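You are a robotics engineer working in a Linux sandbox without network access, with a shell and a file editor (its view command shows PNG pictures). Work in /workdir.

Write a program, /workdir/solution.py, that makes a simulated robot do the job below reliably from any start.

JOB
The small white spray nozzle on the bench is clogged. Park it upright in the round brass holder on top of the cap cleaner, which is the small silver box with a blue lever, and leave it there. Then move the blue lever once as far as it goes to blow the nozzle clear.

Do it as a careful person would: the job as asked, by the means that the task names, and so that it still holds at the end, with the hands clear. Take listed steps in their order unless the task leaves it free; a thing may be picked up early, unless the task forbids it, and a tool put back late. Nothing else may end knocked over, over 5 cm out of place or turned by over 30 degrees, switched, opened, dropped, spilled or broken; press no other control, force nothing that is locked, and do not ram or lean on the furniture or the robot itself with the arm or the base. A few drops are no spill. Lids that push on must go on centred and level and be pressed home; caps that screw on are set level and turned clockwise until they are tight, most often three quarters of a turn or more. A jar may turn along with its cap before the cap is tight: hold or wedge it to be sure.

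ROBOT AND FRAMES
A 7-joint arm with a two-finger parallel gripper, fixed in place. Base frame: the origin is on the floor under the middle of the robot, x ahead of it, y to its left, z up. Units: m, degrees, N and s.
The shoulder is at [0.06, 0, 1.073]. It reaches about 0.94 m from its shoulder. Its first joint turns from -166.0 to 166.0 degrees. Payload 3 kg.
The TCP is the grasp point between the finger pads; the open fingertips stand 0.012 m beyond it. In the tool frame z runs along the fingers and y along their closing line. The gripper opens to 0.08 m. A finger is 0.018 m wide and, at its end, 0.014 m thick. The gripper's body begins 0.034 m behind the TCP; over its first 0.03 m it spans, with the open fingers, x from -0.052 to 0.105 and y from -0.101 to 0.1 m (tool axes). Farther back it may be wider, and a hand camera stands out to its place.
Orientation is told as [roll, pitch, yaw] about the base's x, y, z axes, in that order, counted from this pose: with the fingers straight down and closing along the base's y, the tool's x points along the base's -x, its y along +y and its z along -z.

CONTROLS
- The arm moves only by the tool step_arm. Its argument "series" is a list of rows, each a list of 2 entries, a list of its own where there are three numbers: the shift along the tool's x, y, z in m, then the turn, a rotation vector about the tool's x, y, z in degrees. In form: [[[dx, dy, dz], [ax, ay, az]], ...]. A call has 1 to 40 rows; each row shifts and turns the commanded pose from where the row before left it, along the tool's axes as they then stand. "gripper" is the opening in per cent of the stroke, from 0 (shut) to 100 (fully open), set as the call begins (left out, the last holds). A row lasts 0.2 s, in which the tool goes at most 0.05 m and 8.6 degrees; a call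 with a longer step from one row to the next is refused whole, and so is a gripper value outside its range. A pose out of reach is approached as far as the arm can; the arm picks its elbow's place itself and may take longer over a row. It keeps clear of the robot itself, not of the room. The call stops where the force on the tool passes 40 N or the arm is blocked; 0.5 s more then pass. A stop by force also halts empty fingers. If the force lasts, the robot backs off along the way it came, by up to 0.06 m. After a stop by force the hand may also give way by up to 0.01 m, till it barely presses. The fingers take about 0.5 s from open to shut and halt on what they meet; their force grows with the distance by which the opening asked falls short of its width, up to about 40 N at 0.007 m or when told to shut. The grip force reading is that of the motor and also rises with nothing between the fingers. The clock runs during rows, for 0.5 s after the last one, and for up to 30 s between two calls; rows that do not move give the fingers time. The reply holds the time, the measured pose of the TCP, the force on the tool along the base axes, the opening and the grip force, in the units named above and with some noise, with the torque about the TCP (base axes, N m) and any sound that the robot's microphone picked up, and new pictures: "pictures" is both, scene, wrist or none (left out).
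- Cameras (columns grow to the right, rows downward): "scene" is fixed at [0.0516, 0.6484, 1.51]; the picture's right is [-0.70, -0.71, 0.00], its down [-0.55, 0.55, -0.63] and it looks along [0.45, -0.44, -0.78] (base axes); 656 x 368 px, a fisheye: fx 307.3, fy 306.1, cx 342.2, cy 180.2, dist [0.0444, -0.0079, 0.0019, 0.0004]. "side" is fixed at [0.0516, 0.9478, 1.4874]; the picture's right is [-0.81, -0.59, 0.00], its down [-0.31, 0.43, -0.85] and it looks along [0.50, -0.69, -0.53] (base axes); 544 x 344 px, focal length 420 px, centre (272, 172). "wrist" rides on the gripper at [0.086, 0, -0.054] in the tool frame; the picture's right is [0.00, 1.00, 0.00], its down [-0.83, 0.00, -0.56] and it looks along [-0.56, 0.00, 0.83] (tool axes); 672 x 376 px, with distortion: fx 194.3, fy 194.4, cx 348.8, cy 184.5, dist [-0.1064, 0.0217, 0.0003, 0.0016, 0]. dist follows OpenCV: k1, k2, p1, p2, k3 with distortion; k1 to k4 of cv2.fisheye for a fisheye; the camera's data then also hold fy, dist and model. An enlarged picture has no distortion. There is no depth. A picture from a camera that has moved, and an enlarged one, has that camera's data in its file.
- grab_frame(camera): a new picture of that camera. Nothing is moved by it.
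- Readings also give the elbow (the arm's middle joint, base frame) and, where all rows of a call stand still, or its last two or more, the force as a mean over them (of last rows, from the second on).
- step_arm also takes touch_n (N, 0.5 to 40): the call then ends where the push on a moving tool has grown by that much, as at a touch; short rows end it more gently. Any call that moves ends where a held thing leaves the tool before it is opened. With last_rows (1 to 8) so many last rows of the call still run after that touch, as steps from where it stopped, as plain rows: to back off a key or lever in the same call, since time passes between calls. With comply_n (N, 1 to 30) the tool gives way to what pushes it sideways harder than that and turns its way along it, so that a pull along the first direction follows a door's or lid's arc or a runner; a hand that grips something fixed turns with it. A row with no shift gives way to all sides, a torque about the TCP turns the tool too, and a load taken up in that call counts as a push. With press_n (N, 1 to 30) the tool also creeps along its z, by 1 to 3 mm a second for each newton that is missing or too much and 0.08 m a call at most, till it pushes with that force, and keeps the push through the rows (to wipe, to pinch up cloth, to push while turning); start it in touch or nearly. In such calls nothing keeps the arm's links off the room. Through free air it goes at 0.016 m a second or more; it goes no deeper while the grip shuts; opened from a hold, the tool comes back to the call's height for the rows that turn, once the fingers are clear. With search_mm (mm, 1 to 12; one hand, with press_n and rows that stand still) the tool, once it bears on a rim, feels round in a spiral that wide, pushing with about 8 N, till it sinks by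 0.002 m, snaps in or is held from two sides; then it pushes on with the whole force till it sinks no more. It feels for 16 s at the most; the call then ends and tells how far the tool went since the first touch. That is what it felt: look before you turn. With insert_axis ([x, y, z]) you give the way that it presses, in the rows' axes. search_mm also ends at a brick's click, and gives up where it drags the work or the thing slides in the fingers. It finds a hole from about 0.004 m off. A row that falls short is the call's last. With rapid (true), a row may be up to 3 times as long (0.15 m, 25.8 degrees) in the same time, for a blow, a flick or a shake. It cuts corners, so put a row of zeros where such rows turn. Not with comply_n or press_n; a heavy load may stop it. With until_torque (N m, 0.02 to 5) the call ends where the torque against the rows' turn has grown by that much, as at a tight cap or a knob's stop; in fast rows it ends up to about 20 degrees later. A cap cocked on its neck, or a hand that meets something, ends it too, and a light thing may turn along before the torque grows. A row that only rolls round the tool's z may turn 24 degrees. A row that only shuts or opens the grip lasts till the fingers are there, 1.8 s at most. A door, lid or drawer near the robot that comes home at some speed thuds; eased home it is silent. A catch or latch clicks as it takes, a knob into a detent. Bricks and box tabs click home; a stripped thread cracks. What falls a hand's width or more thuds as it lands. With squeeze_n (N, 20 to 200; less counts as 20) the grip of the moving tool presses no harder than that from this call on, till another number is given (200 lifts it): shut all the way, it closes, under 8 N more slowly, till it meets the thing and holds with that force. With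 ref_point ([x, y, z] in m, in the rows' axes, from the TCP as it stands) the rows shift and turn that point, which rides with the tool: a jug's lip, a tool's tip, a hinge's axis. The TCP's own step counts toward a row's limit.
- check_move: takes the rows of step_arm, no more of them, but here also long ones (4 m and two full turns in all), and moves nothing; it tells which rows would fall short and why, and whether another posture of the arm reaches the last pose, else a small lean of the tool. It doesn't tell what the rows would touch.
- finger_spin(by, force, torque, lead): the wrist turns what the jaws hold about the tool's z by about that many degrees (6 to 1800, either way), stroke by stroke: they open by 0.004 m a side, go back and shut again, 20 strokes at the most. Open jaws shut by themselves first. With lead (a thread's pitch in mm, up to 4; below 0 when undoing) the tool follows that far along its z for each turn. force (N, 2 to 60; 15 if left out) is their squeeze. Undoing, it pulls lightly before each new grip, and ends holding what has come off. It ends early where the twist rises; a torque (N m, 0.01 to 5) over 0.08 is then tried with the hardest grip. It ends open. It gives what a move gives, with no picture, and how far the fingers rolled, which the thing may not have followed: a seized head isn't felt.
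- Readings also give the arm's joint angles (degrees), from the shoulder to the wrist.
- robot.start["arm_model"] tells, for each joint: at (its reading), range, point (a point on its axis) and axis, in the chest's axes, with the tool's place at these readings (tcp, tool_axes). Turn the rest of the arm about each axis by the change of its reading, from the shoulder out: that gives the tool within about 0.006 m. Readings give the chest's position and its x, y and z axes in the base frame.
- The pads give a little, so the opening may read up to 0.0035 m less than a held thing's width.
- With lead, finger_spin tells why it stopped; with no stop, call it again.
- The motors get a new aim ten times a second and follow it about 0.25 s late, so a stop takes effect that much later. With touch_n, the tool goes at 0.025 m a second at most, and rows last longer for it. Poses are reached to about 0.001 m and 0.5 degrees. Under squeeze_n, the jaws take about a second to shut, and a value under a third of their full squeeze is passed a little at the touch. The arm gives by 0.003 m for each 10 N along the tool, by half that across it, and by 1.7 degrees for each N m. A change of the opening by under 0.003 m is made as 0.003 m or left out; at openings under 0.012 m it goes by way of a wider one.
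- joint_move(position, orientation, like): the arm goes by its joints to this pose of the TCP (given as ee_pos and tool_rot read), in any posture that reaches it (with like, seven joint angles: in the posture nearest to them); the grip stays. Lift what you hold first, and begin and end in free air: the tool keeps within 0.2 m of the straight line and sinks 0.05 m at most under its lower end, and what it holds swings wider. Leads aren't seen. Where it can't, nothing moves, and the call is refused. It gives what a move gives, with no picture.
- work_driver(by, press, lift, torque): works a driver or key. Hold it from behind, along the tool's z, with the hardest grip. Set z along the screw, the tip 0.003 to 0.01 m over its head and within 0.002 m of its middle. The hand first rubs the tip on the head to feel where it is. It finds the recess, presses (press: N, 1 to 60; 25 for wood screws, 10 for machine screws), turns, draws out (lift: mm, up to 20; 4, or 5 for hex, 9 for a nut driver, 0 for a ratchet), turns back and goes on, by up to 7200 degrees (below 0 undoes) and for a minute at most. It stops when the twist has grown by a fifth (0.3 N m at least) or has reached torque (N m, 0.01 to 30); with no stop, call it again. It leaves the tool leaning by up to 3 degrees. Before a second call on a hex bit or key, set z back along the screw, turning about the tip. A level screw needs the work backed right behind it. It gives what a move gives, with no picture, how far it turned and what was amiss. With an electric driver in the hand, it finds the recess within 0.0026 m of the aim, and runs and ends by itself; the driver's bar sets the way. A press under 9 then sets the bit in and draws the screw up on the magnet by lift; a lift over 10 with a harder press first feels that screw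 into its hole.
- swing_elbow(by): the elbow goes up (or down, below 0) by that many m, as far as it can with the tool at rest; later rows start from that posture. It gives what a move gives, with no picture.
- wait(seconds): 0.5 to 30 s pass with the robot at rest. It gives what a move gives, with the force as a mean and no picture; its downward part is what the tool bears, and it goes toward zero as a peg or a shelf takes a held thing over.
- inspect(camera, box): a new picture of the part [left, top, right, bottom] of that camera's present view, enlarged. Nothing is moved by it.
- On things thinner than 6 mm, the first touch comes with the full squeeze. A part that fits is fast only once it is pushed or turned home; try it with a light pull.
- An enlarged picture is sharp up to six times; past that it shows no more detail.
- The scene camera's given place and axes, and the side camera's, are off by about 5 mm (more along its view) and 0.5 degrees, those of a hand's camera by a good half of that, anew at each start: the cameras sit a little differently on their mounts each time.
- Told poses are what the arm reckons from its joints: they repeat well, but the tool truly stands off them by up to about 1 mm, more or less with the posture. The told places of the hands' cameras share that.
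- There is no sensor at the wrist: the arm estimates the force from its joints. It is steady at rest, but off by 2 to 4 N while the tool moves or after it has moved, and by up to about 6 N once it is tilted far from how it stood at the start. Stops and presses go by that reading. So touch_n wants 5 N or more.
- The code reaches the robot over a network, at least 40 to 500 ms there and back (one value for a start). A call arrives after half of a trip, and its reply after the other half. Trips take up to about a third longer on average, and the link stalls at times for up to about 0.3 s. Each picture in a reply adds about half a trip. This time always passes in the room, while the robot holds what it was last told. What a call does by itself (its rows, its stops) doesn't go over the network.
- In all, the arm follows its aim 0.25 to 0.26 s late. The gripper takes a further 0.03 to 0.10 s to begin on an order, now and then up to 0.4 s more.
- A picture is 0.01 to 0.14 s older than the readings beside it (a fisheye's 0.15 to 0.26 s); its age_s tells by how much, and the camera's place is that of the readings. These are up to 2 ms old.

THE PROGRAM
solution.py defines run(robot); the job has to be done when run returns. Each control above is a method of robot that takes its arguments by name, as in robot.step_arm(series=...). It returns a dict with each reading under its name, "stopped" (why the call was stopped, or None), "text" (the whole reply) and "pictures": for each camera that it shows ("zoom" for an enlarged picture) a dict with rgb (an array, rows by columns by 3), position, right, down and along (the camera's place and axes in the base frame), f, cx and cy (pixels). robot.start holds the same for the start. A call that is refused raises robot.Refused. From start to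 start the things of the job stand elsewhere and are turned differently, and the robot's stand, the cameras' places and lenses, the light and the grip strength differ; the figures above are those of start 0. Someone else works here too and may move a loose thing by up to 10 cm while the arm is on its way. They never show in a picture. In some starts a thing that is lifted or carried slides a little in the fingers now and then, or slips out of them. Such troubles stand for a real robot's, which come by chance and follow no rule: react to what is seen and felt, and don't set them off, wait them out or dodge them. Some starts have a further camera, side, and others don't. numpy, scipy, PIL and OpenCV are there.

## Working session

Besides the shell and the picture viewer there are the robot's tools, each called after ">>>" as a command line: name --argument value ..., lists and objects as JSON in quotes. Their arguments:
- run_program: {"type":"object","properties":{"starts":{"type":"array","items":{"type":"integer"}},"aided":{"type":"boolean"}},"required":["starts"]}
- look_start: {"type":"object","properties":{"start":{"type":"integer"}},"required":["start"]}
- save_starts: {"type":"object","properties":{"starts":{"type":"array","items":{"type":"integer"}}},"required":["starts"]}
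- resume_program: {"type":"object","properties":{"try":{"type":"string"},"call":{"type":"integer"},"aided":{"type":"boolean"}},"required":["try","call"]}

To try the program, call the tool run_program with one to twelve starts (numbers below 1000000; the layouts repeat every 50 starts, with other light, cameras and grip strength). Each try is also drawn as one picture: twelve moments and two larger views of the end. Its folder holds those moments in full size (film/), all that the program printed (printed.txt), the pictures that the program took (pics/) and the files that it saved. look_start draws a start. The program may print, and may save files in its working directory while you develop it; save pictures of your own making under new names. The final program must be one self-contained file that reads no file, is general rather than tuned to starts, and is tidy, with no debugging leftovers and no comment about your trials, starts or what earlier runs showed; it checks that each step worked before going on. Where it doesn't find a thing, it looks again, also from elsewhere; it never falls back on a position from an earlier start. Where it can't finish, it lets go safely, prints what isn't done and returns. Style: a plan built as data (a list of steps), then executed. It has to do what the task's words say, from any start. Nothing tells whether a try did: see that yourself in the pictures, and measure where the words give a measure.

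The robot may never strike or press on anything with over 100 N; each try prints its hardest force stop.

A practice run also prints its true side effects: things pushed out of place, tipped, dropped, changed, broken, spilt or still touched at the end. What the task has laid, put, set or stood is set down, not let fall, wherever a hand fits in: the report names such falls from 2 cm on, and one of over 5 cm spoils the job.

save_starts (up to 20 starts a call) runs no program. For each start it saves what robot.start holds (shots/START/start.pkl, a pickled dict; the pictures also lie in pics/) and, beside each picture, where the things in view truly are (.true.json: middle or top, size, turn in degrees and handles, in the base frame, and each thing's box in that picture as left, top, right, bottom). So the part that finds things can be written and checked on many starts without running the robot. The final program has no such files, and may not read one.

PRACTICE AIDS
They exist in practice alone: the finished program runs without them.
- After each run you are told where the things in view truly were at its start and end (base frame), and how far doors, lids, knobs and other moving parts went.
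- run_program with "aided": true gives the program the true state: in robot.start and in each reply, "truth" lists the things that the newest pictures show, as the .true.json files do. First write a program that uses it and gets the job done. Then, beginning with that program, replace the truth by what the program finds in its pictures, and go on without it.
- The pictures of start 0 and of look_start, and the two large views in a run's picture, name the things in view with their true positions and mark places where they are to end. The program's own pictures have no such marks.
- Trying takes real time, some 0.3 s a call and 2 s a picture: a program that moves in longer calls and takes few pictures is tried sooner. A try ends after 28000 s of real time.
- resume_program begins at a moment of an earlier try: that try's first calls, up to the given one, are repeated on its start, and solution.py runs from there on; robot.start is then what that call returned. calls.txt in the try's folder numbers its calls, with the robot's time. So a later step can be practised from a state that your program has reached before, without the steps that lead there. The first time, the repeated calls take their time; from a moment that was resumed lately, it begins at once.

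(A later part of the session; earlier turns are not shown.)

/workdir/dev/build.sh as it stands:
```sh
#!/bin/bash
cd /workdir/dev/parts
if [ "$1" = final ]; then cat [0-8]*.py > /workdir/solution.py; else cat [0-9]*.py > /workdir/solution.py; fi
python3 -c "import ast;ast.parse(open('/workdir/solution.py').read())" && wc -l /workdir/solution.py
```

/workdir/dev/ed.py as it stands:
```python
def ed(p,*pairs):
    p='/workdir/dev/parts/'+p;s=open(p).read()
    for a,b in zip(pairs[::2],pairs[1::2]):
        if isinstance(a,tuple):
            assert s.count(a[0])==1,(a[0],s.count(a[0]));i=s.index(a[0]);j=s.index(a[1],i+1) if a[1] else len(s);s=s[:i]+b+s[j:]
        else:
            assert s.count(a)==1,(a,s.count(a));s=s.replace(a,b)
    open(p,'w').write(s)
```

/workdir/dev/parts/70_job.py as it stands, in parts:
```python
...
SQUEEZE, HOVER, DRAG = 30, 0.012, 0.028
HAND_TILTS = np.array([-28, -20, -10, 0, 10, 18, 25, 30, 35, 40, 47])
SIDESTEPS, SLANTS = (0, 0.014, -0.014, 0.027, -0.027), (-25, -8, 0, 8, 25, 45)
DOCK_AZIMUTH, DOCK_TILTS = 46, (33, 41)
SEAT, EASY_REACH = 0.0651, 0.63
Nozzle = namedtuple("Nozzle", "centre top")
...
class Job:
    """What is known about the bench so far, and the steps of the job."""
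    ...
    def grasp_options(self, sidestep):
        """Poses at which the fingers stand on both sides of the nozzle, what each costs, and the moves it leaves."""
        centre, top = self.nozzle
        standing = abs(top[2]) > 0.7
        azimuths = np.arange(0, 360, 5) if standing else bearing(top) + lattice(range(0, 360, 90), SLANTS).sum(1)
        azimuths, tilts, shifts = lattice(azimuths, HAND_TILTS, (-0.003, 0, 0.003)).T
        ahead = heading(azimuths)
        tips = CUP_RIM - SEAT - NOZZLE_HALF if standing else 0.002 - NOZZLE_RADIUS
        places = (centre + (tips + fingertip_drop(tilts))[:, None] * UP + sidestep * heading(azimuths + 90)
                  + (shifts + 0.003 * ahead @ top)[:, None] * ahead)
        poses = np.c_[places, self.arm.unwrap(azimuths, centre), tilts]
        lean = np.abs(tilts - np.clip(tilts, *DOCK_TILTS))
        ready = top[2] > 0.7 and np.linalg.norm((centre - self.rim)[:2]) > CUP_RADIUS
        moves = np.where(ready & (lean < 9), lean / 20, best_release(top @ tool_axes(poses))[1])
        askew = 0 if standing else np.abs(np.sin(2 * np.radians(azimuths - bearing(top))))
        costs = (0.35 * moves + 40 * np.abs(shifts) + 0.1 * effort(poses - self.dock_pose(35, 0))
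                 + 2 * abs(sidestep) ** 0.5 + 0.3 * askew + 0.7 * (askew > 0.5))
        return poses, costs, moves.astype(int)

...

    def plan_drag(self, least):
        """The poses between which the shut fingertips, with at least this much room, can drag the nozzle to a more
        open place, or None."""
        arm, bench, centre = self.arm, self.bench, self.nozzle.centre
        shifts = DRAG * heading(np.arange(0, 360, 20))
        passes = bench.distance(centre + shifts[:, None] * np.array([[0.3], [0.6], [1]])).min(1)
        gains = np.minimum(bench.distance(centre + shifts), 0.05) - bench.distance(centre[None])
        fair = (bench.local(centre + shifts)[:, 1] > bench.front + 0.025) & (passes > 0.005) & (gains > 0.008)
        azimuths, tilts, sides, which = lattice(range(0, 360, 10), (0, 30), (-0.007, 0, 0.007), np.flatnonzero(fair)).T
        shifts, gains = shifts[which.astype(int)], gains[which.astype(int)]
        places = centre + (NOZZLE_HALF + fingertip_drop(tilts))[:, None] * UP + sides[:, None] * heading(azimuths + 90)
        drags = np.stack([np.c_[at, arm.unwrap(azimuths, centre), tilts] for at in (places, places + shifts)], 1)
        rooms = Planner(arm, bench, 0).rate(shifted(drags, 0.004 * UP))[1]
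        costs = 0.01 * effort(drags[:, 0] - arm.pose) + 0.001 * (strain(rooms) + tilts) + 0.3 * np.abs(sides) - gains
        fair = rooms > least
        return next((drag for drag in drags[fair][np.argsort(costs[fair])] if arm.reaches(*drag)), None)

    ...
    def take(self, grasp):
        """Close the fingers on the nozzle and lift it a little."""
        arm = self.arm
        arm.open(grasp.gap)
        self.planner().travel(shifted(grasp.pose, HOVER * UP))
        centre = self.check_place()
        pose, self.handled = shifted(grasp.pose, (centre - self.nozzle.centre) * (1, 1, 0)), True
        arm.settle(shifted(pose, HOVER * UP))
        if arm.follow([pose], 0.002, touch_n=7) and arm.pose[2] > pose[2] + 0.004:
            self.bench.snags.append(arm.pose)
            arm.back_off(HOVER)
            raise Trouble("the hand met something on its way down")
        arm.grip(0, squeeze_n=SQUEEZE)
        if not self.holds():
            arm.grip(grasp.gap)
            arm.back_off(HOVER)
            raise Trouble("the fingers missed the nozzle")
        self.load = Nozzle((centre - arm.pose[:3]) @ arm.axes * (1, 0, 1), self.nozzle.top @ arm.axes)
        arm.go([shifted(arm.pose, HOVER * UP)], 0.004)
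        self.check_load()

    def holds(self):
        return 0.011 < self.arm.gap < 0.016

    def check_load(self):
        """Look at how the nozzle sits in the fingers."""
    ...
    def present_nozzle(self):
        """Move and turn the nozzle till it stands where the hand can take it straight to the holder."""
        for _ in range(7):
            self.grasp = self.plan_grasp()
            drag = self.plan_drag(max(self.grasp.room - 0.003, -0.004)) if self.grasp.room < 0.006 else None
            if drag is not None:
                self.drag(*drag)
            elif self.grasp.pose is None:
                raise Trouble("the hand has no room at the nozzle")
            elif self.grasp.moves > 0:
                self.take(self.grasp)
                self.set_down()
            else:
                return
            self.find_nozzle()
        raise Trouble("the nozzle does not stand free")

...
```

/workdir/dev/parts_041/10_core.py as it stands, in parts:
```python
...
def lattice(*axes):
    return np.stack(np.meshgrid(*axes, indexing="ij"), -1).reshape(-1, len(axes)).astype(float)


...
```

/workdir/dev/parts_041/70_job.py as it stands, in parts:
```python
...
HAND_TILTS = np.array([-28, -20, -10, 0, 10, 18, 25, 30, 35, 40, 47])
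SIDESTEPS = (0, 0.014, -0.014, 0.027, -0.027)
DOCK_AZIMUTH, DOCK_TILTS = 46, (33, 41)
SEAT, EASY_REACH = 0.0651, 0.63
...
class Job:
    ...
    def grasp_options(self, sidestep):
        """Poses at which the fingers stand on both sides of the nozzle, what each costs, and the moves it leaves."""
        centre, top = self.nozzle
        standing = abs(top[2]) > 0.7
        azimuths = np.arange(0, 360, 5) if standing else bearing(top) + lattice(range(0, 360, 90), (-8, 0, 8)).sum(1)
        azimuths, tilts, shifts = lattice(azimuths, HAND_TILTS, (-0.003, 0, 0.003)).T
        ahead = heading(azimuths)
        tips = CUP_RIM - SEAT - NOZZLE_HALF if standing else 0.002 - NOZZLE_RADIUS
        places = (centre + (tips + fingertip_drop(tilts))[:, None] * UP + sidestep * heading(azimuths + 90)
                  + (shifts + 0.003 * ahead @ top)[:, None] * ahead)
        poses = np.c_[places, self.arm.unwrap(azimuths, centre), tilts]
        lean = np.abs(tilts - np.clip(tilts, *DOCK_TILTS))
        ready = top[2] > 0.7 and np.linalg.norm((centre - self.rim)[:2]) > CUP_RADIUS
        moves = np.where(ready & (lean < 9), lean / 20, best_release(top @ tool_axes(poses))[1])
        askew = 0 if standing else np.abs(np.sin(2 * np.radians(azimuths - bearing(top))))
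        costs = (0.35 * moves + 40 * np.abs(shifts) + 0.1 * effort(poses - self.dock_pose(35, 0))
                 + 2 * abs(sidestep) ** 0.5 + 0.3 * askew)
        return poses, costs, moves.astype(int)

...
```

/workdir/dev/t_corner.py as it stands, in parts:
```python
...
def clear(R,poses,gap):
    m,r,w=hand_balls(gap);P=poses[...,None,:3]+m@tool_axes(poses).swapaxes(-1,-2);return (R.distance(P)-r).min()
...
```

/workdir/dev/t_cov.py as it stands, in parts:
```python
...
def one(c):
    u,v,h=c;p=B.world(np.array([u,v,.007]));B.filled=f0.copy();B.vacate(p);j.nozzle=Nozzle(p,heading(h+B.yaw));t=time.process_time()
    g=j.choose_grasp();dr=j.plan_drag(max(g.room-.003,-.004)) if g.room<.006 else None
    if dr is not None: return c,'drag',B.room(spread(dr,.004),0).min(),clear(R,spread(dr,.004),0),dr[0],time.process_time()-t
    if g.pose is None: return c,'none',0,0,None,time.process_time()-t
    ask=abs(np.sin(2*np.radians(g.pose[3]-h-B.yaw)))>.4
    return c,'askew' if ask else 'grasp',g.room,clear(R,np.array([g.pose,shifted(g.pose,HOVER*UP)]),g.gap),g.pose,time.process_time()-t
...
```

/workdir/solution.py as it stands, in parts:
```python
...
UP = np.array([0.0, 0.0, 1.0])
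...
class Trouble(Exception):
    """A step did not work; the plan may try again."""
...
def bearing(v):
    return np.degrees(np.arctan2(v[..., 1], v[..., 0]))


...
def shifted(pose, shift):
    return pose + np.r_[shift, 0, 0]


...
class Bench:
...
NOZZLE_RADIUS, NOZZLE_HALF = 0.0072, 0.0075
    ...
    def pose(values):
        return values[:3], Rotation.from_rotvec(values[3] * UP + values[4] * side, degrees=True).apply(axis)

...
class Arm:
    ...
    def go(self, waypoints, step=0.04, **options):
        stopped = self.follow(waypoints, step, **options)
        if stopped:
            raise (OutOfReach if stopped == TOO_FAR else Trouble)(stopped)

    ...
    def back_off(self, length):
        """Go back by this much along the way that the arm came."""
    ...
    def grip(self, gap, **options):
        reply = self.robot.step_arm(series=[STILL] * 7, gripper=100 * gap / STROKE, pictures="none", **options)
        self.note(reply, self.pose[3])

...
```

```bash
cd /workdir/dev && cat > /tmp/e.py <<'EOF'
import sys; sys.path.insert(0,'/workdir/dev')
from ed import ed
ed('70_job.py',
('''    def plan_drag(self, least):''','''        arm, bench, centre = self.arm, self.bench, self.nozzle.centre
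        shifts'''),
'''    def plan_drag(self, room):
        """Where a grasp would have only this much room: the poses between which the shut fingertips can drag the
        nozzle to a more open place, or None. The hand leans for it only if the grasp would not be clear."""
''',
'''        azimuths, tilts, sides, which = lattice(range(0, 360, 10), (0, 30), (-0.007, 0, 0.007), np.flatnonzero(fair)).T
''','''        leans = (0,) if room > -0.001 else (0, 30)
        azimuths, tilts, sides, which = lattice(range(0, 360, 10), leans, (-0.007, 0, 0.007), np.flatnonzero(fair)).T
''',
'''        fair = rooms > least
''','''        fair = rooms > max(room - 0.003, -0.004)
''',
'''self.plan_drag(max(self.grasp.room - 0.003, -0.004)) if''','''self.plan_drag(self.grasp.room) if''')
EOF
python3 /tmp/e.py; sed -i 's/j.plan_drag(max(g.room-.003,-.004))/j.plan_drag(g.room)/' t_cov.py; time python3 t_cov.py b 400
```

```text
grasp 277 true<0: 41 cpu max 5.2
askew 71 true<0: 22 cpu max 7.0
drag 41 true<0: 3 cpu max 2.7
none 11 true<0: 0 cpu max 3.0
real	3m5.596s
user	5m40.171s
sys	0m5.323s
```

View /tmp/cov_b.png

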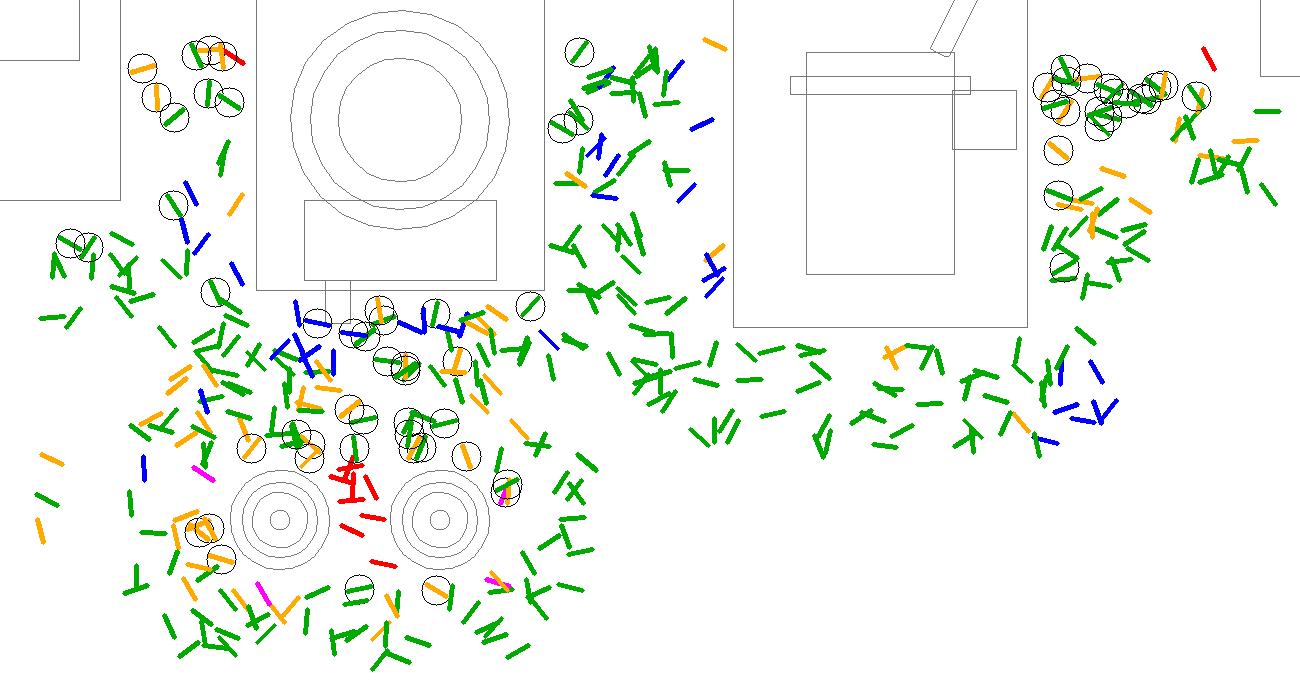

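```bash
cd /workdir/dev && cp parts_041/70_job.py parts/70_job.py && cat > /tmp/e.py <<'EOF'
import sys; sys.path.insert(0,'/workdir/dev')
from ed import ed
ed('70_job.py',
'''SIDESTEPS = (0, 0.014, -0.014, 0.027, -0.027)
''','''SIDESTEPS, SLANTS = (0, 0.014, -0.014, 0.027, -0.027), (-25, -8, 0, 8, 25, 45)
''',
'''        azimuths = np.arange(0, 360, 5) if standing else bearing(top) + lattice(range(0, 360, 90), (-8, 0, 8)).sum(1)
''','''        azimuths = np.arange(0, 360, 5) if standing else bearing(top) + lattice(range(0, 360, 90), SLANTS).sum(1)
''',
'''                 + 2 * abs(sidestep) ** 0.5 + 0.3 * askew)
''','''                 + 2 * abs(sidestep) ** 0.5 + 0.3 * askew + 0.7 * (askew > 0.5))
''',
('''        if not self.holds():
            arm.grip(grasp.gap)''','''        arm.go([shifted(arm.pose, HOVER * UP)], 0.004)
        self.check_load()'''),
'''        load = Nozzle((centre - arm.pose[:3]) @ arm.axes * (1, 0, 1), self.nozzle.top @ arm.axes)
        if not self.holds(load):
            arm.grip(grasp.gap)
            arm.back_off(HOVER)
            raise Trouble("the fingers missed the nozzle")
        self.load = load
''',
'''    def holds(self):
        return 0.011 < self.arm.gap < 0.016
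''','''    def holds(self, load=None):
        """Whether the fingers stand as far apart as the nozzle is wide, the way it lies in them."""
        along = abs((load or self.load).top[1])
        return 0.011 < self.arm.gap < 0.0016 + 2 * (NOZZLE_HALF * along + NOZZLE_RADIUS * max(1 - along ** 2, 0) ** 0.5)
''')
EOF
python3 /tmp/e.py; diff parts_041/70_job.py parts/70_job.py
cat > test_slant.txt <<'EOF'

_go = Job.grasp_options
_N = {"n": 0}
_take = Job.take
def _t(self, g):
    _N["n"] += 1
    return _take(self, g)
Job.take = _t
def _options(self, sidestep):
    global SLANTS
    if _N["n"] == 0: self.nozzle = Nozzle(self.nozzle.centre, -UP)
    SLANTS = {1: (45,), 2: (25,), 3: (-25,)}.get(_N["n"], (-25, -8, 0, 8, 25, 45))
    return _go(self, sidestep)
Job.grasp_options = _options
EOF
./build.sh && cat test_slant.txt >> ../solution.py
```

```text
7c7
< SIDESTEPS = (0, 0.014, -0.014, 0.027, -0.027)
---
> SIDESTEPS, SLANTS = (0, 0.014, -0.014, 0.027, -0.027), (-25, -8, 0, 8, 25, 45)
267c267
<         azimuths = np.arange(0, 360, 5) if standing else bearing(top) + lattice(range(0, 360, 90), (-8, 0, 8)).sum(1)
---
>         azimuths = np.arange(0, 360, 5) if standing else bearing(top) + lattice(range(0, 360, 90), SLANTS).sum(1)
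279c279
<                  + 2 * abs(sidestep) ** 0.5 + 0.3 * askew)
---
>                  + 2 * abs(sidestep) ** 0.5 + 0.3 * askew + 0.7 * (askew > 0.5))
364c364,365
<         if not self.holds():
---
>         load = Nozzle((centre - arm.pose[:3]) @ arm.axes * (1, 0, 1), self.nozzle.top @ arm.axes)
>         if not self.holds(load):
368c369
<         self.load = Nozzle((centre - arm.pose[:3]) @ arm.axes * (1, 0, 1), self.nozzle.top @ arm.axes)
---
>         self.load = load
372,373c373,376
<     def holds(self):
<         return 0.011 < self.arm.gap < 0.016
---
>     def holds(self, load=None):
>         """Whether the fingers stand as far apart as the nozzle is wide, the way it lies in them."""
>         along = abs((load or self.load).top[1])
>         return 0.011 < self.arm.gap < 0.0016 + 2 * (NOZZLE_HALF * along + NOZZLE_RADIUS * max(1 - along ** 2, 0) ** 0.5)
1742 /workdir/solution.py
```

>>> run_program --starts '[672,675,689,695]' --aided true

```text
start 672: the program ran to its end; ended at 386 s after 216 calls; force stops 0; side effects: none; picture: runs/046_start672/film.png
truly, at the start (base frame, m): clogged nozzle middle [0.533, 0.27, 0.887], turned 80.0 degrees; cap cleaner spigot top [0.438, 0.537, 0.944], turned -135.0 degrees; cap cleaner air lever middle [0.483, 0.503, 0.977], turned to -0.0 degrees (shut 0.0, open 35.0); compressor switch middle [0.818, 0.28, 1.059], turned to -0.0 degrees (shut 0.0, open 50.0); clogged caps dish middle [0.606, 0.172, 0.888], turned -45.0 degrees
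truly, at the end (base frame, m): clogged nozzle middle [0.438, 0.537, 0.951], turned -79.0 degrees; cap cleaner spigot top [0.438, 0.537, 0.944], turned -135.0 degrees; cap cleaner air lever middle [0.483, 0.503, 0.977], turned to -0.0 degrees (shut 0.0, open 35.0); ink bottle cap middle [0.17, 0.58, 1.021], turned -45.0 degrees; ink bottle middle [0.17, 0.58, 0.947], turned -45.0 degrees; ink bottle cap middle [0.113, 0.636, 1.021], turned -45.0 degrees; ink mixer cup middle [0.297, 0.735, 0.975], slid to -0.0 (shut 0.0, open 0.005); ink bottle middle [0.113, 0.636, 0.947], turned -45.0 degrees; ink mixer switch middle [0.213, 0.694, 0.906], turned to -0.0 degrees (shut 0.0, open 50.0)
truly, parts that move: cap cleaner air lever turns from 0 (shut) to 35 (open) degrees: -0 at the start, -0 to 35 on the way, -0 at the end; compressor switch turns from 0 (shut) to 50 (open) degrees: -0 at the start, -0 to -0 on the way, -0 at the end; ink mixer cup slides from 0 (shut) to 5 (open) mm: -0 at the start, -0 to -0 on the way, -0 at the end; ink mixer switch turns from 0 (shut) to 50 (open) degrees: -0 at the start, -0 to -0 on the way, -0 at the end; compressor drain valve turns from 0 (shut) to 90 (open) degrees: 0 at the start, 0 to 0 on the way, 0 at the end; black tint pump slides from 0 (shut) to 13 (open) mm: -0 at the start, -0 to -0 on the way, -0 at the end; blue tint pump slides from 0 (shut) to 13 (open) mm: -0 at the start, -0 to -0 on the way, -0 at the end
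386.3 0 s been moved once to its stop.

start 675: the program ran to its end; ended at 340 s after 187 calls; force stops 0; side effects: none; picture: runs/046_start675/film.png
truly, at the start (base frame, m): clogged nozzle middle [0.169, 0.446, 0.887], turned 139.0 degrees; cap cleaner spigot top [0.332, 0.573, 0.944], turned -135.0 degrees; cap cleaner air lever middle [0.377, 0.538, 0.977], turned to -0.0 degrees (shut 0.0, open 35.0); ink bottle cap middle [0.064, 0.615, 1.021], turned -45.0 degrees; ink bottle cap middle [0.007, 0.672, 1.021], turned -45.0 degrees; ink bottle middle [0.064, 0.615, 0.947], turned -45.0 degrees; ink bottle middle [0.007, 0.672, 0.947], turned -45.0 degrees; stirring stick middle [-0.138, 0.81, 0.988], turned -45.0 degrees
truly, at the end (base frame, m): clogged nozzle middle [0.331, 0.572, 0.951], turned 72.0 degrees; cap cleaner spigot top [0.332, 0.573, 0.944], turned -135.0 degrees; cap cleaner air lever middle [0.377, 0.538, 0.977], turned to -0.0 degrees (shut 0.0, open 35.0); ink bottle cap middle [0.064, 0.615, 1.021], turned -45.0 degrees; ink bottle middle [0.064, 0.615, 0.947], turned -45.0 degrees; ink bottle cap middle [0.007, 0.672, 1.021], turned -45.0 degrees; ink mixer cup middle [0.191, 0.771, 0.975], slid to -0.0 (shut 0.0, open 0.005); ink bottle middle [0.007, 0.672, 0.947], turned -45.0 degrees; ink mixer switch middle [0.107, 0.729, 0.906], turned to -0.0 degrees (shut 0.0, open 50.0)
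truly, parts that move: cap cleaner air lever turns from 0 (shut) to 35 (open) degrees: -0 at the start, -0 to 35 on the way, -0 at the end; ink mixer switch turns from 0 (shut) to 50 (open) degrees: -0 at the start, -0 to -0 on the way, -0 at the end; ink mixer cup slides from 0 (shut) to 5 (open) mm: -0 at the start, -0 to -0 on the way, -0 at the end; compressor switch turns from 0 (shut) to 50 (open) degrees: -0 at the start, -0 to -0 on the way, -0 at the end; compressor drain valve turns from 0 (shut) to 90 (open) degrees: 0 at the start, 0 to 0 on the way, 0 at the end; black tint pump slides from 0 (shut) to 13 (open) mm: -0 at the start, -0 to -0 on the way, -0 at the end; right aerosol bench drawer slides from 0 (shut) to 360 (open) mm: 0 at the start, 0 to 0 on the way, 0 at the end
340.3 0 s been moved once to its stop.

start 689: the program ran to its end; ended at 349 s after 200 calls; force stops 0; side effects: none; picture: runs/046_start689/film.png
truly, at the start (base frame, m): clogged nozzle middle [0.413, -0.174, 0.887], turned -35.0 degrees; cap cleaner spigot top [0.537, -0.368, 0.944], turned 135.0 degrees; cap cleaner air lever middle [0.503, -0.412, 0.977], turned to -0.0 degrees (shut 0.0, open 35.0); compressor switch middle [0.28, -0.747, 1.059], turned to -0.0 degrees (shut 0.0, open 50.0); clogged caps dish middle [0.366, -0.342, 0.888], turned -135.0 degrees; compressor drain valve middle [0.236, -0.731, 0.949], turned to 0.0 degrees (shut 0.0, open 90.0)
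truly, at the end (base frame, m): clogged nozzle middle [0.537, -0.367, 0.951], turned -117.0 degrees; cap cleaner spigot top [0.537, -0.368, 0.944], turned 135.0 degrees; cap cleaner air lever middle [0.503, -0.412, 0.977], turned to -0.0 degrees (shut 0.0, open 35.0); ink bottle cap middle [0.58, -0.099, 1.021], turned -135.0 degrees; clogged caps dish middle [0.366, -0.342, 0.888], turned -135.0 degrees; ink bottle middle [0.58, -0.099, 0.947], turned -135.0 degrees; ink bottle cap middle [0.636, -0.042, 1.021], turned -135.0 degrees; ink mixer cup middle [0.735, -0.226, 0.975], slid to -0.0 (shut 0.0, open 0.005); ink bottle middle [0.636, -0.042, 0.947], turned -135.0 degrees; ink mixer switch middle [0.694, -0.142, 0.906], turned to -0.0 degrees (shut 0.0, open 50.0)
truly, parts that move: cap cleaner air lever turns from 0 (shut) to 35 (open) degrees: -0 at the start, -0 to 35 on the way, -0 at the end; compressor switch turns from 0 (shut) to 50 (open) degrees: -0 at the start, -0 to -0 on the way, -0 at the end; compressor drain valve turns from 0 (shut) to 90 (open) degrees: 0 at the start, 0 to 0 on the way, 0 at the end; ink mixer cup slides from 0 (shut) to 5 (open) mm: -0 at the start, -0 to -0 on the way, -0 at the end; ink mixer switch turns from 0 (shut) to 50 (open) degrees: -0 at the start, -0 to -0 on the way, -0 at the end; black tint pump slides from 0 (shut) to 13 (open) mm: -0 at the start, -0 to -0 on the way, -0 at the end; yellow tint pump slides from 0 (shut) to 13 (open) mm: -0 at the start, -0 to -0 on the way, -0 at the end; right aerosol bench drawer slides from 0 (shut) to 360 (open) mm: 0 at the start, 0 to 0 on the way, 0 at the end
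348.6 0 s been moved once to its stop.

start 695: the program ran to its end; ended at 332 s after 186 calls; force stops 0; side effects: none; picture: runs/046_start695/film.png
truly, at the start (base frame, m): clogged nozzle middle [0.353, 0.36, 0.887], turned 24.0 degrees; cap cleaner spigot top [0.368, 0.537, 0.944], turned -135.0 degrees; cap cleaner air lever middle [0.412, 0.503, 0.977], turned to -0.0 degrees (shut 0.0, open 35.0); ink bottle middle [0.099, 0.58, 0.947], turned -45.0 degrees; clogged caps dish middle [0.478, 0.229, 0.888], turned -45.0 degrees; ink mixer cup middle [0.226, 0.735, 0.975], slid to -0.0 (shut 0.0, open 0.005)
truly, at the end (base frame, m): clogged nozzle middle [0.367, 0.537, 0.951], turned 1.0 degrees; cap cleaner spigot top [0.368, 0.537, 0.944], turned -135.0 degrees; cap cleaner air lever middle [0.412, 0.503, 0.977], turned to -0.0 degrees (shut 0.0, open 35.0); ink bottle cap middle [0.099, 0.58, 1.021], turned -45.0 degrees; ink bottle middle [0.099, 0.58, 0.947], turned -45.0 degrees; ink bottle cap middle [0.042, 0.636, 1.021], turned -45.0 degrees; ink mixer cup middle [0.226, 0.735, 0.975], slid to -0.0 (shut 0.0, open 0.005); ink bottle middle [0.042, 0.636, 0.947], turned -45.0 degrees; ink mixer switch middle [0.142, 0.694, 0.906], turned to -0.0 degrees (shut 0.0, open 50.0); clogged caps dish middle [0.478, 0.229, 0.888], turned -45.0 degrees
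truly, parts that move: cap cleaner air lever turns from 0 (shut) to 35 (open) degrees: -0 at the start, -0 to 35 on the way, -0 at the end; ink mixer cup slides from 0 (shut) to 5 (open) mm: -0 at the start, -0 to -0 on the way, -0 at the end; ink mixer switch turns from 0 (shut) to 50 (open) degrees: -0 at the start, -0 to -0 on the way, -0 at the end; compressor switch turns from 0 (shut) to 50 (open) degrees: -0 at the start, -0 to -0 on the way, -0 at the end; compressor drain valve turns from 0 (shut) to 90 (open) degrees: 0 at the start, 0 to 0 on the way, 0 at the end; black tint pump slides from 0 (shut) to 13 (open) mm: -0 at the start, -0 to -0 on the way, -0 at the end; right aerosol bench drawer slides from 0 (shut) to 360 (open) mm: 0 at the start, 0 to 0 on the way, 0 at the end
332.3 0 s been moved once to its stop.
```

```bash
cd /workdir && dev/build.sh final; for s in 672 675 689 695; do echo == $s; grep -E "choose_grasp|check_load|= +examine|squeeze_n|^.{9}! " runs/046_start$s/log.txt | sed -E 's/call [0-9]+ 7 \{.*\} \[.*F \[[^]]*\] (gap [0-9.]+).*/\1/' | cut -c1-150; done
```

```text
1637 /workdir/solution.py
== 672
[  69.4] =  examine ([258.9, -121.6, 11.0], ([256.0, -120.4, 6.7], [0.0, -0.0, 1.0])) cpu 2.1
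[  69.4] > choose_grasp
[  69.4] =  choose_grasp (([256.0, -120.4, 19.5], 45, -28), 2, 'gap', 26.0, 'room', 25.2, 0.83) cpu 0.1
[  79.9]    gap 0.0136
[  81.7] > check_load
[  81.7] =  check_load ([6.7, 0.1, 11.0], 'err[-0.4, 0.0, -0.9]t0') cpu 0.1
[  98.4] =  examine ([240.0, -101.7, 11.6], ([232.0, -101.7, 6.0], [-1.0, -0.04, -0.01])) cpu 2.7
[  98.4] > choose_grasp
[  98.4] =  choose_grasp (([229.9, -101.8, 14.7], 3, 18), 2, 'gap', 26.0, 'room', 66.1, 1.73) cpu 0.0
[ 109.9]    gap 0.0195
[ 111.7] > check_load
[ 111.7] =  check_load ([-1.4, -0.1, 8.9], 'err[0.4, 0.4, -1.0]t90') cpu 0.1
[ 127.2] =  examine ([231.7, -109.2, 6.0], ([231.7, -109.5, 6.1], [-0.99, -0.1, -0.02])) cpu 3.1
[ 127.2] > choose_grasp
[ 127.2] =  choose_grasp (([230.5, -109.1, 15.2], 346, 30), 2, 'gap', 26.0, 'room', 32.5, 1.67) cpu 0.0
[ 138.6]    gap 0.0143
[ 140.4] > check_load
[ 140.4] =  check_load ([-3.3, -0.0, 8.7], 'err[-0.9, 2.2, -3.1]t89') cpu 0.1
[ 165.9] =  examine ([230.6, -110.0, 4.9], ([234.3, -111.2, 6.2], [-0.81, -0.58, 0.0])) cpu 3.9
[ 165.9] > choose_grasp
[ 165.9] =  choose_grasp (([232.7, -113.5, 14.2], 56, 10), 2, 'gap', 26.0, 'room', 28.9, 1.66) cpu 0.1
[ 181.6]    gap 0.0136
[ 183.4] > check_load
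[ 183.4] =  check_load ([2.2, -0.0, 8.0], 'err[-5.4, -1.5, -4.3]t83') cpu 0.1
[ 211.3] =  examine ([229.6, -106.4, 5.8], ([228.6, -101.3, 6.2], [-0.75, -0.66, 0.01])) cpu 4.1
[ 211.3] > choose_grasp
[ 211.3] =  choose_grasp (([228.6, -101.3, 15.4], 357, 30), 2, 'gap', 26.0, 'room', 37.2, 0.73) cpu 0.5
[ 225.0]    gap 0.0143
[ 226.8] > check_load
[ 226.8] =  check_load ([-6.3, -1.0, 7.4], 'err[-0.4, 1.6, -1.0]t90') cpu 0.1
[ 251.4] =  examine ([205.7, -90.3, 6.8], ([206.0, -91.1, 6.5], [-0.33, -0.94, -0.03])) cpu 4.0
[ 251.4] > choose_grasp
[ 251.4] =  choose_grasp (([207.3, -93.8, 15.6], 296, -28), 1, 'gap', 26.0, 'room', 26.7, 0.49) cpu 0.1
[ 265.6]    gap 0.0136
[ 267.4] > check_load
[ 267.4] =  check_load ([2.5, -0.1, 9.9], 'err[0.8, 0.5, -1.2]t89') cpu 0.1
[ 294.1] =  examine ([218.8, -109.1, 9.4], ([215.8, -110.1, 6.4], [0.0, -0.0, 1.0])) cpu 3.9
[ 294.1] > choose_grasp
[ 294.1] =  choose_grasp (([215.8, -110.1, 19.3], 45, 35), 0, 'gap', 26.0, 'room', 50.5, 0.03) cpu 0.1
[ 309.8]    gap 0.0136
[ 311.6] > check_load
[ 311.6] =  check_load ([-6.8, -0.1, 10.1], 'err[-0.3, -0.3, -0.7]t0') cpu 0.1
[ 320.5] > check_load
[ 320.5] =  check_load ([-6.4, 0.0, 10.1], 'err[0.4, 0.0, -1.0]t0') cpu 0.1
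== 675
[  74.5] =  examine ([-25.6, -203.2, 11.0], ([-24.7, -204.7, 6.9], [0.0, -0.0, 1.0])) cpu 2.1
[  74.5] > choose_grasp
[  74.5] =  choose_grasp (([-24.7, -204.7, 19.7], 45, -28), 2, 'gap', 26.0, 'room', 47.1, 0.82) cpu 0.1
[  89.0]    gap 0.0136
[  90.9] > check_load
[  90.9] =  check_load ([5.5, -0.0, 12.2], 'err[-1.1, -0.0, -0.7]t0') cpu 0.0
[ 109.4] =  examine ([0.8, -164.5, 9.9], ([-0.3, -166.3, 6.8], [-0.92, 0.38, 0.03])) cpu 3.0
[ 109.4] > choose_grasp
[ 109.4] =  choose_grasp (([-1.1, -168.2, 15.5], 68, 18), 2, 'gap', 26.0, 'room', 65.6, 1.73) cpu 0.0
[ 122.0]    gap 0.0196
[ 123.8] > check_load
[ 123.8] =  check_load ([-1.5, 0.3, 8.6], 'err[0.5, 0.0, 0.3]t90') cpu 0.1
[ 141.7] =  examine ([10.8, -149.2, 6.2], ([10.5, -149.5, 6.3], [-0.91, 0.42, 0.02])) cpu 3.1
[ 141.7] > choose_grasp
[ 141.7] =  choose_grasp (([8.6, -151.5, 15.0], 45, 18), 2, 'gap', 26.0, 'room', 48.7, 1.65) cpu 0.0
[ 157.9]    gap 0.0138
[ 159.8] > check_load
[ 159.8] =  check_load ([0.9, 0.0, 8.3], 'err[-5.5, -0.3, 0.7]t91') cpu 0.1
[ 177.3] =  examine ([13.2, -147.7, 6.5], ([17.7, -143.9, 6.2], [-1.0, 0.01, -0.01])) cpu 3.1
[ 177.3] > choose_grasp
[ 177.3] =  choose_grasp (([18.1, -145.1, 14.2], 110, 10), 2, 'gap', 26.0, 'room', 31.4, 1.65) cpu 0.1
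[ 190.9]    gap 0.0182
[ 192.8] > check_load
[ 192.8] =  check_load ([-0.4, -0.3, 8.5], 'err[-0.7, -0.9, -0.5]t90') cpu 0.1
[ 211.9] =  examine ([9.6, -148.8, 6.1], ([9.9, -148.2, 6.6], [-0.99, 0.11, 0.03])) cpu 3.4
[ 211.9] > choose_grasp
[ 211.9] =  choose_grasp (([7.5, -150.1, 15.5], 39, 47), 1, 'gap', 26.0, 'room', 30.0, 0.46) cpu 0.1
[ 227.9]    gap 0.0138
[ 229.8] > check_load
[ 229.8] =  check_load ([-4.3, 0.3, 8.2], 'err[0.1, -0.0, -0.3]t90') cpu 0.1
[ 251.2] =  examine ([23.0, -147.9, 9.1], ([26.2, -149.8, 6.8], [0.0, -0.0, 1.0])) cpu 3.2
[ 251.2] > choose_grasp
[ 251.2] =  choose_grasp (([26.2, -149.8, 19.7], 45, 35), 0, 'gap', 26.0, 'room', 53.1, 0.02) cpu 0.1
[ 267.0]    gap 0.0136
[ 268.9] > check_load
[ 268.9] =  check_load ([-7.0, 0.4, 10.4], 'err[0.6, -0.3, 1.4]t0') cpu 0.1
[ 276.1] > check_load
[ 276.1] =  check_load ([-7.2, 0.6, 10.4], 'err[0.4, -0.1, 0.8]t0') cpu 0.1
== 689
[  80.8] =  examine ([-45.7, -228.7, 11.0], ([-47.1, -225.0, 7.0], [0.0, -0.0, 1.0])) cpu 2.1
[  80.8] > choose_grasp
[  80.8] =  choose_grasp (([-47.1, -225.0, 19.7], 70, -28), 2, 'gap', 26.0, 'room', 30.1, 0.83) cpu 0.1
[  97.3]    gap 0.0137
[  99.1] > check_load
[  99.1] =  check_load ([4.3, -0.1, 13.3], 'err[-0.0, 0.8, -0.6]t0') cpu 0.1
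[ 123.5] =  examine ([279.7, -102.4, 8.3], ([284.0, -106.3, 6.1], [0.22, 0.98, 0.02])) cpu 3.8
[ 123.5] > choose_grasp
[ 123.5] =  choose_grasp (([281.9, -105.9, 14.7], 348, 18), 2, 'gap', 26.0, 'room', 55.2, 1.74) cpu 0.1
[ 136.2]    gap 0.0197
[ 138.0] > check_load
[ 138.0] =  check_load ([-1.1, 0.4, 7.6], 'err[-0.2, 0.1, -0.2]t89') cpu 0.1
[ 158.7] =  examine ([271.7, -110.2, 6.3], ([272.0, -110.2, 6.2], [0.09, 1.0, 0.03])) cpu 3.7
[ 158.7] > choose_grasp
[ 158.7] =  choose_grasp (([270.8, -109.6, 15.3], 335, 25), 2, 'gap', 26.0, 'room', 41.3, 1.67) cpu 0.0
[ 170.6]    gap 0.0142
[ 172.4] > check_load
[ 172.4] =  check_load ([-3.0, 0.0, 8.9], 'err[10.3, 3.2, -0.2]t87') cpu 0.1
[ 188.0] =  examine ([271.4, -110.1, 5.6], ([285.1, -110.6, 6.8], [-0.38, 0.93, 0.01])) cpu 3.2
[ 188.0] > choose_grasp
[ 188.0] =  choose_grasp (([283.1, -112.5, 14.8], 43, 10), 2, 'gap', 26.0, 'room', 58.1, 1.66) cpu 0.1
[ 202.4]    gap 0.0134
[ 204.2] > check_load
[ 204.2] =  check_load ([1.2, 0.0, 8.2], 'err[0.3, 5.9, -1.4]t89') cpu 0.1
[ 228.0] =  examine ([271.6, -108.9, 6.1], ([276.4, -105.4, 6.4], [0.51, 0.86, 0.01])) cpu 3.7
[ 228.0] > choose_grasp
[ 228.0] =  choose_grasp (([273.5, -106.1, 15.5], 15, 40), 1, 'gap', 26.0, 'room', 26.8, 0.52) cpu 0.0
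[ 240.7]    gap 0.0139
[ 242.5] > check_load
[ 242.5] =  check_load ([-2.8, 0.2, 8.6], 'err[-0.2, 0.2, -0.8]t90') cpu 0.1
[ 268.7] =  examine ([263.5, -111.9, 9.5], ([262.1, -111.6, 6.1], [-0.0, -0.0, 1.0])) cpu 4.2
[ 268.7] > choose_grasp
[ 268.7] =  choose_grasp (([262.1, -111.6, 18.9], 40, 35), 0, 'gap', 26.0, 'room', 32.5, 0.03) cpu 0.2
[ 280.4]    gap 0.0139
[ 282.2] > check_load
[ 282.2] =  check_load ([-6.8, 0.1, 10.5], 'err[-0.7, -0.3, 0.3]t0') cpu 0.1
[ 290.8] > check_load
[ 290.8] =  check_load ([-6.5, 0.1, 10.4], 'err[-0.1, -0.5, 0.0]t1') cpu 0.1
== 695
[  70.2] =  examine ([116.8, -137.3, 11.0], ([115.7, -134.9, 7.4], [-0.0, 0.0, 1.0])) cpu 2.1
[  70.2] > choose_grasp
[  70.2] =  choose_grasp (([115.7, -134.9, 19.8], 45, 47), 2, 'gap', 26.0, 'room', 38.7, 0.82) cpu 0.1
[  84.7]    gap 0.0136
[  86.6] > check_load
[  86.6] =  check_load ([-9.2, 0.5, 8.0], 'err[-0.8, -0.2, 0.5]t0') cpu 0.1
[ 106.2] =  examine ([102.3, -158.9, 11.9], ([104.0, -156.0, 6.8], [1.0, -0.0, -0.01])) cpu 3.3
[ 106.2] > choose_grasp
[ 106.2] =  choose_grasp (([104.0, -153.9, 14.8], 90, 10), 2, 'gap', 26.0, 'room', 42.8, 1.73) cpu 0.1
[ 120.3]    gap 0.0194
[ 122.1] > check_load
[ 122.1] =  check_load ([-3.9, 0.2, 8.0], 'err[-0.5, -0.4, -0.6]t90') cpu 0.1
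[ 139.1] =  examine ([109.7, -152.5, 6.5], ([109.7, -152.5, 6.9], [1.0, -0.09, -0.01])) cpu 3.6
[ 139.1] > choose_grasp
[ 139.1] =  choose_grasp (([110.9, -150.1, 14.9], 65, 10), 2, 'gap', 26.0, 'room', 46.8, 1.66) cpu 0.1
[ 150.4]    gap 0.0139
[ 152.3] > check_load
[ 152.3] =  check_load ([-4.0, 0.0, 7.2], 'err[5.9, 2.5, -1.8]t95') cpu 0.1
[ 169.2] =  examine ([108.2, -153.0, 6.1], ([105.0, -159.7, 6.8], [0.92, 0.4, 0.01])) cpu 3.4
[ 169.2] > choose_grasp
[ 169.2] =  choose_grasp (([106.9, -157.8, 15.5], 44, 18), 2, 'gap', 26.0, 'room', 48.5, 1.65) cpu 0.0
[ 179.8]    gap 0.0136
[ 181.6] > check_load
[ 181.6] =  check_load ([-5.5, 0.0, 8.5], 'err[6.1, 0.3, -0.7]t90') cpu 0.1
[ 198.7] =  examine ([107.5, -150.2, 6.8], ([101.0, -149.7, 6.9], [0.82, -0.57, 0.02])) cpu 3.3
[ 198.7] > choose_grasp
[ 198.7] =  choose_grasp (([104.0, -149.2, 15.7], 190, 47), 1, 'gap', 26.0, 'room', 30.4, 0.49) cpu 0.1
[ 213.9]    gap 0.0136
[ 215.7] > check_load
[ 215.7] =  check_load ([-5.0, -0.3, 8.9], 'err[-0.7, -0.6, -0.4]t90') cpu 0.1
[ 247.1] =  examine ([94.2, -142.5, 9.4], ([94.6, -142.9, 7.4], [0.0, -0.0, 1.0])) cpu 4.0
[ 247.1] > choose_grasp
[ 247.1] =  choose_grasp (([94.6, -142.9, 20.2], 45, 35), 0, 'gap', 26.0, 'room', 44.5, 0.02) cpu 0.1
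[ 261.5]    gap 0.0133
[ 263.3] > check_load
[ 263.3] =  check_load ([-8.2, 0.7, 10.9], 'err[-0.3, -0.6, -0.1]t1') cpu 0.1
[ 270.3] > check_load
[ 270.3] =  check_load ([-8.0, 0.8, 11.0], 'err[-0.3, -1.2, -1.0]t1') cpu 0.1
```

```bash
cd /workdir/dev && cat > /tmp/e.py <<'EOF'
import sys; sys.path.insert(0,'/workdir/dev')
from ed import ed
ed('70_job.py',
'''SIDESTEPS, SLANTS = (0, 0.014, -0.014, 0.027, -0.027), (-25, -8, 0, 8, 25, 45)
''','''SIDESTEPS, SLANTS = (0, 0.014, -0.014, 0.027, -0.027), (-8, 0, 8, 38, 45, 52)
''',
'''        """Poses at which the fingers stand on both sides of the nozzle, what each costs, and the moves it leaves."""
''','''        """Poses at which the fingers stand on both sides of the nozzle, what each costs, and the moves it leaves.
        A lying nozzle is taken by its sides or its ends, or at need across its diagonal."""
''')
EOF
python3 /tmp/e.py
sed -i 's/SLANTS = {.*/SLANTS = {1: (38,), 2: (52,)}.get(_N["n"], (-8, 0, 8, 38, 45, 52))/' test_slant.txt
./build.sh && cat test_slant.txt >> ../solution.py
```

```text
1743 /workdir/solution.py
```

>>> run_program --starts '[661,663,692]' --aided true

```text
start 661: the program ran to its end; ended at 308 s after 168 calls; force stops 0; side effects: none; picture: runs/047_start661/film.png
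truly, at the start (base frame, m): clogged nozzle middle [0.439, 0.407, 0.887], turned 2.0 degrees; cap cleaner spigot top [0.403, 0.573, 0.944], turned -135.0 degrees; cap cleaner air lever middle [0.448, 0.538, 0.977], turned to -0.0 degrees (shut 0.0, open 35.0); clogged caps dish middle [0.561, 0.217, 0.888], turned -45.0 degrees; compressor switch middle [0.782, 0.316, 1.059], turned to -0.0 degrees (shut 0.0, open 50.0); ink bottle cap middle [0.134, 0.615, 1.021], turned -45.0 degrees; compressor drain valve middle [0.766, 0.271, 0.949], turned to 0.0 degrees (shut 0.0, open 90.0)
truly, at the end (base frame, m): clogged nozzle middle [0.402, 0.573, 0.951], turned -8.0 degrees; cap cleaner spigot top [0.403, 0.573, 0.944], turned -135.0 degrees; cap cleaner air lever middle [0.448, 0.538, 0.977], turned to -0.0 degrees (shut 0.0, open 35.0); ink bottle cap middle [0.134, 0.615, 1.021], turned -45.0 degrees; ink bottle middle [0.134, 0.615, 0.947], turned -45.0 degrees; ink bottle cap middle [0.078, 0.672, 1.021], turned -45.0 degrees; ink mixer cup middle [0.262, 0.771, 0.975], slid to -0.0 (shut 0.0, open 0.005); ink bottle middle [0.078, 0.672, 0.947], turned -45.0 degrees; ink mixer switch middle [0.178, 0.729, 0.906], turned to -0.0 degrees (shut 0.0, open 50.0)
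truly, parts that move: cap cleaner air lever turns from 0 (shut) to 35 (open) degrees: -0 at the start, -0 to 35 on the way, -0 at the end; compressor switch turns from 0 (shut) to 50 (open) degrees: -0 at the start, -0 to -0 on the way, -0 at the end; compressor drain valve turns from 0 (shut) to 90 (open) degrees: 0 at the start, 0 to 0 on the way, 0 at the end; ink mixer cup slides from 0 (shut) to 5 (open) mm: -0 at the start, -0 to -0 on the way, -0 at the end; ink mixer switch turns from 0 (shut) to 50 (open) degrees: -0 at the start, -0 to -0 on the way, -0 at the end
307.6 0 s been moved once to its stop.

start 663: the program ran to its end; ended at 212 s after 113 calls; force stops 0; side effects: none; picture: runs/047_start663/film.png
truly, at the start (base frame, m): clogged nozzle middle [0.207, 0.544, 0.887], turned -146.0 degrees; cap cleaner spigot top [0.368, 0.608, 0.944], turned -135.0 degrees; cap cleaner air lever middle [0.412, 0.573, 0.977], turned to -0.0 degrees (shut 0.0, open 35.0); clogged caps dish middle [0.377, 0.401, 0.888], turned -45.0 degrees; compressor switch middle [0.747, 0.351, 1.059], turned to -0.0 degrees (shut 0.0, open 50.0)
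truly, at the end (base frame, m): clogged nozzle middle [0.367, 0.608, 0.951], turned -145.0 degrees; cap cleaner spigot top [0.368, 0.608, 0.944], turned -135.0 degrees; cap cleaner air lever middle [0.412, 0.573, 0.977], turned to -0.0 degrees (shut 0.0, open 35.0); ink bottle cap middle [0.099, 0.651, 1.021], turned -45.0 degrees; ink bottle middle [0.099, 0.651, 0.947], turned -45.0 degrees; ink bottle cap middle [0.042, 0.707, 1.021], turned -45.0 degrees; clogged caps dish middle [0.377, 0.401, 0.888], turned -45.0 degrees; ink mixer cup middle [0.226, 0.806, 0.975], slid to -0.0 (shut 0.0, open 0.005); ink bottle middle [0.042, 0.707, 0.947], turned -45.0 degrees; ink mixer switch middle [0.142, 0.765, 0.906], turned to -0.0 degrees (shut 0.0, open 50.0)
truly, parts that move: cap cleaner air lever turns from 0 (shut) to 35 (open) degrees: -0 at the start, -0 to 35 on the way, -0 at the end; compressor switch turns from 0 (shut) to 50 (open) degrees: -0 at the start, -0 to -0 on the way, -0 at the end; compressor drain valve turns from 0 (shut) to 90 (open) degrees: 0 at the start, 0 to 0 on the way, 0 at the end; ink mixer cup slides from 0 (shut) to 5 (open) mm: -0 at the start, -0 to -0 on the way, -0 at the end; ink mixer switch turns from 0 (shut) to 50 (open) degrees: -0 at the start, -0 to -0 on the way, -0 at the end; black tint pump slides from 0 (shut) to 13 (open) mm: -0 at the start, -0 to -0 on the way, -0 at the end; right aerosol bench drawer slides from 0 (shut) to 360 (open) mm: 0 at the start, 0 to 0 on the way, 0 at the end
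212.2 1 s been moved once to its stop.

start 692: the program ran to its end; ended at 313 s after 164 calls; force stops 0; side effects: none; picture: runs/047_start692/film.png
truly, at the start (base frame, m): clogged nozzle middle [0.076, 0.443, 0.887], turned 82.0 degrees; cap cleaner spigot top [0.297, 0.537, 0.944], turned -135.0 degrees; cap cleaner air lever middle [0.341, 0.503, 0.977], turned to -0.0 degrees (shut 0.0, open 35.0); compressor switch middle [0.676, 0.28, 1.059], turned to -0.0 degrees (shut 0.0, open 50.0); compressor drain valve middle [0.66, 0.236, 0.949], turned to 0.0 degrees (shut 0.0, open 90.0); clogged caps dish middle [0.31, 0.268, 0.888], turned -45.0 degrees
truly, at the end (base frame, m): clogged nozzle middle [0.295, 0.538, 0.951], turned 84.0 degrees; cap cleaner spigot top [0.297, 0.537, 0.944], turned -135.0 degrees; cap cleaner air lever middle [0.341, 0.503, 0.977], turned to -0.0 degrees (shut 0.0, open 35.0); ink bottle cap middle [0.028, 0.58, 1.021], turned -45.0 degrees; ink bottle middle [0.028, 0.58, 0.947], turned -45.0 degrees; ink bottle cap middle [-0.028, 0.636, 1.021], turned -45.0 degrees; clogged caps dish middle [0.31, 0.268, 0.888], turned -45.0 degrees; ink mixer cup middle [0.156, 0.735, 0.975], slid to -0.0 (shut 0.0, open 0.005); ink bottle middle [-0.028, 0.636, 0.947], turned -45.0 degrees; ink mixer switch middle [0.072, 0.694, 0.906], turned to -0.0 degrees (shut 0.0, open 50.0)
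truly, parts that move: cap cleaner air lever turns from 0 (shut) to 35 (open) degrees: -0 at the start, -0 to 35 on the way, -0 at the end; compressor switch turns from 0 (shut) to 50 (open) degrees: -0 at the start, -0 to -0 on the way, -0 at the end; compressor drain valve turns from 0 (shut) to 90 (open) degrees: 0 at the start, 0 to 0 on the way, 0 at the end; ink mixer cup slides from 0 (shut) to 5 (open) mm: -0 at the start, -0 to -0 on the way, -0 at the end; ink mixer switch turns from 0 (shut) to 50 (open) degrees: -0 at the start, -0 to -0 on the way, -0 at the end; black tint pump slides from 0 (shut) to 13 (open) mm: -0 at the start, -0 to -0 on the way, -0 at the end; right aerosol bench drawer slides from 0 (shut) to 360 (open) mm: 0 at the start, 0 to 0 on the way, 0 at the end
313.3 0 s been moved once to its stop.
```

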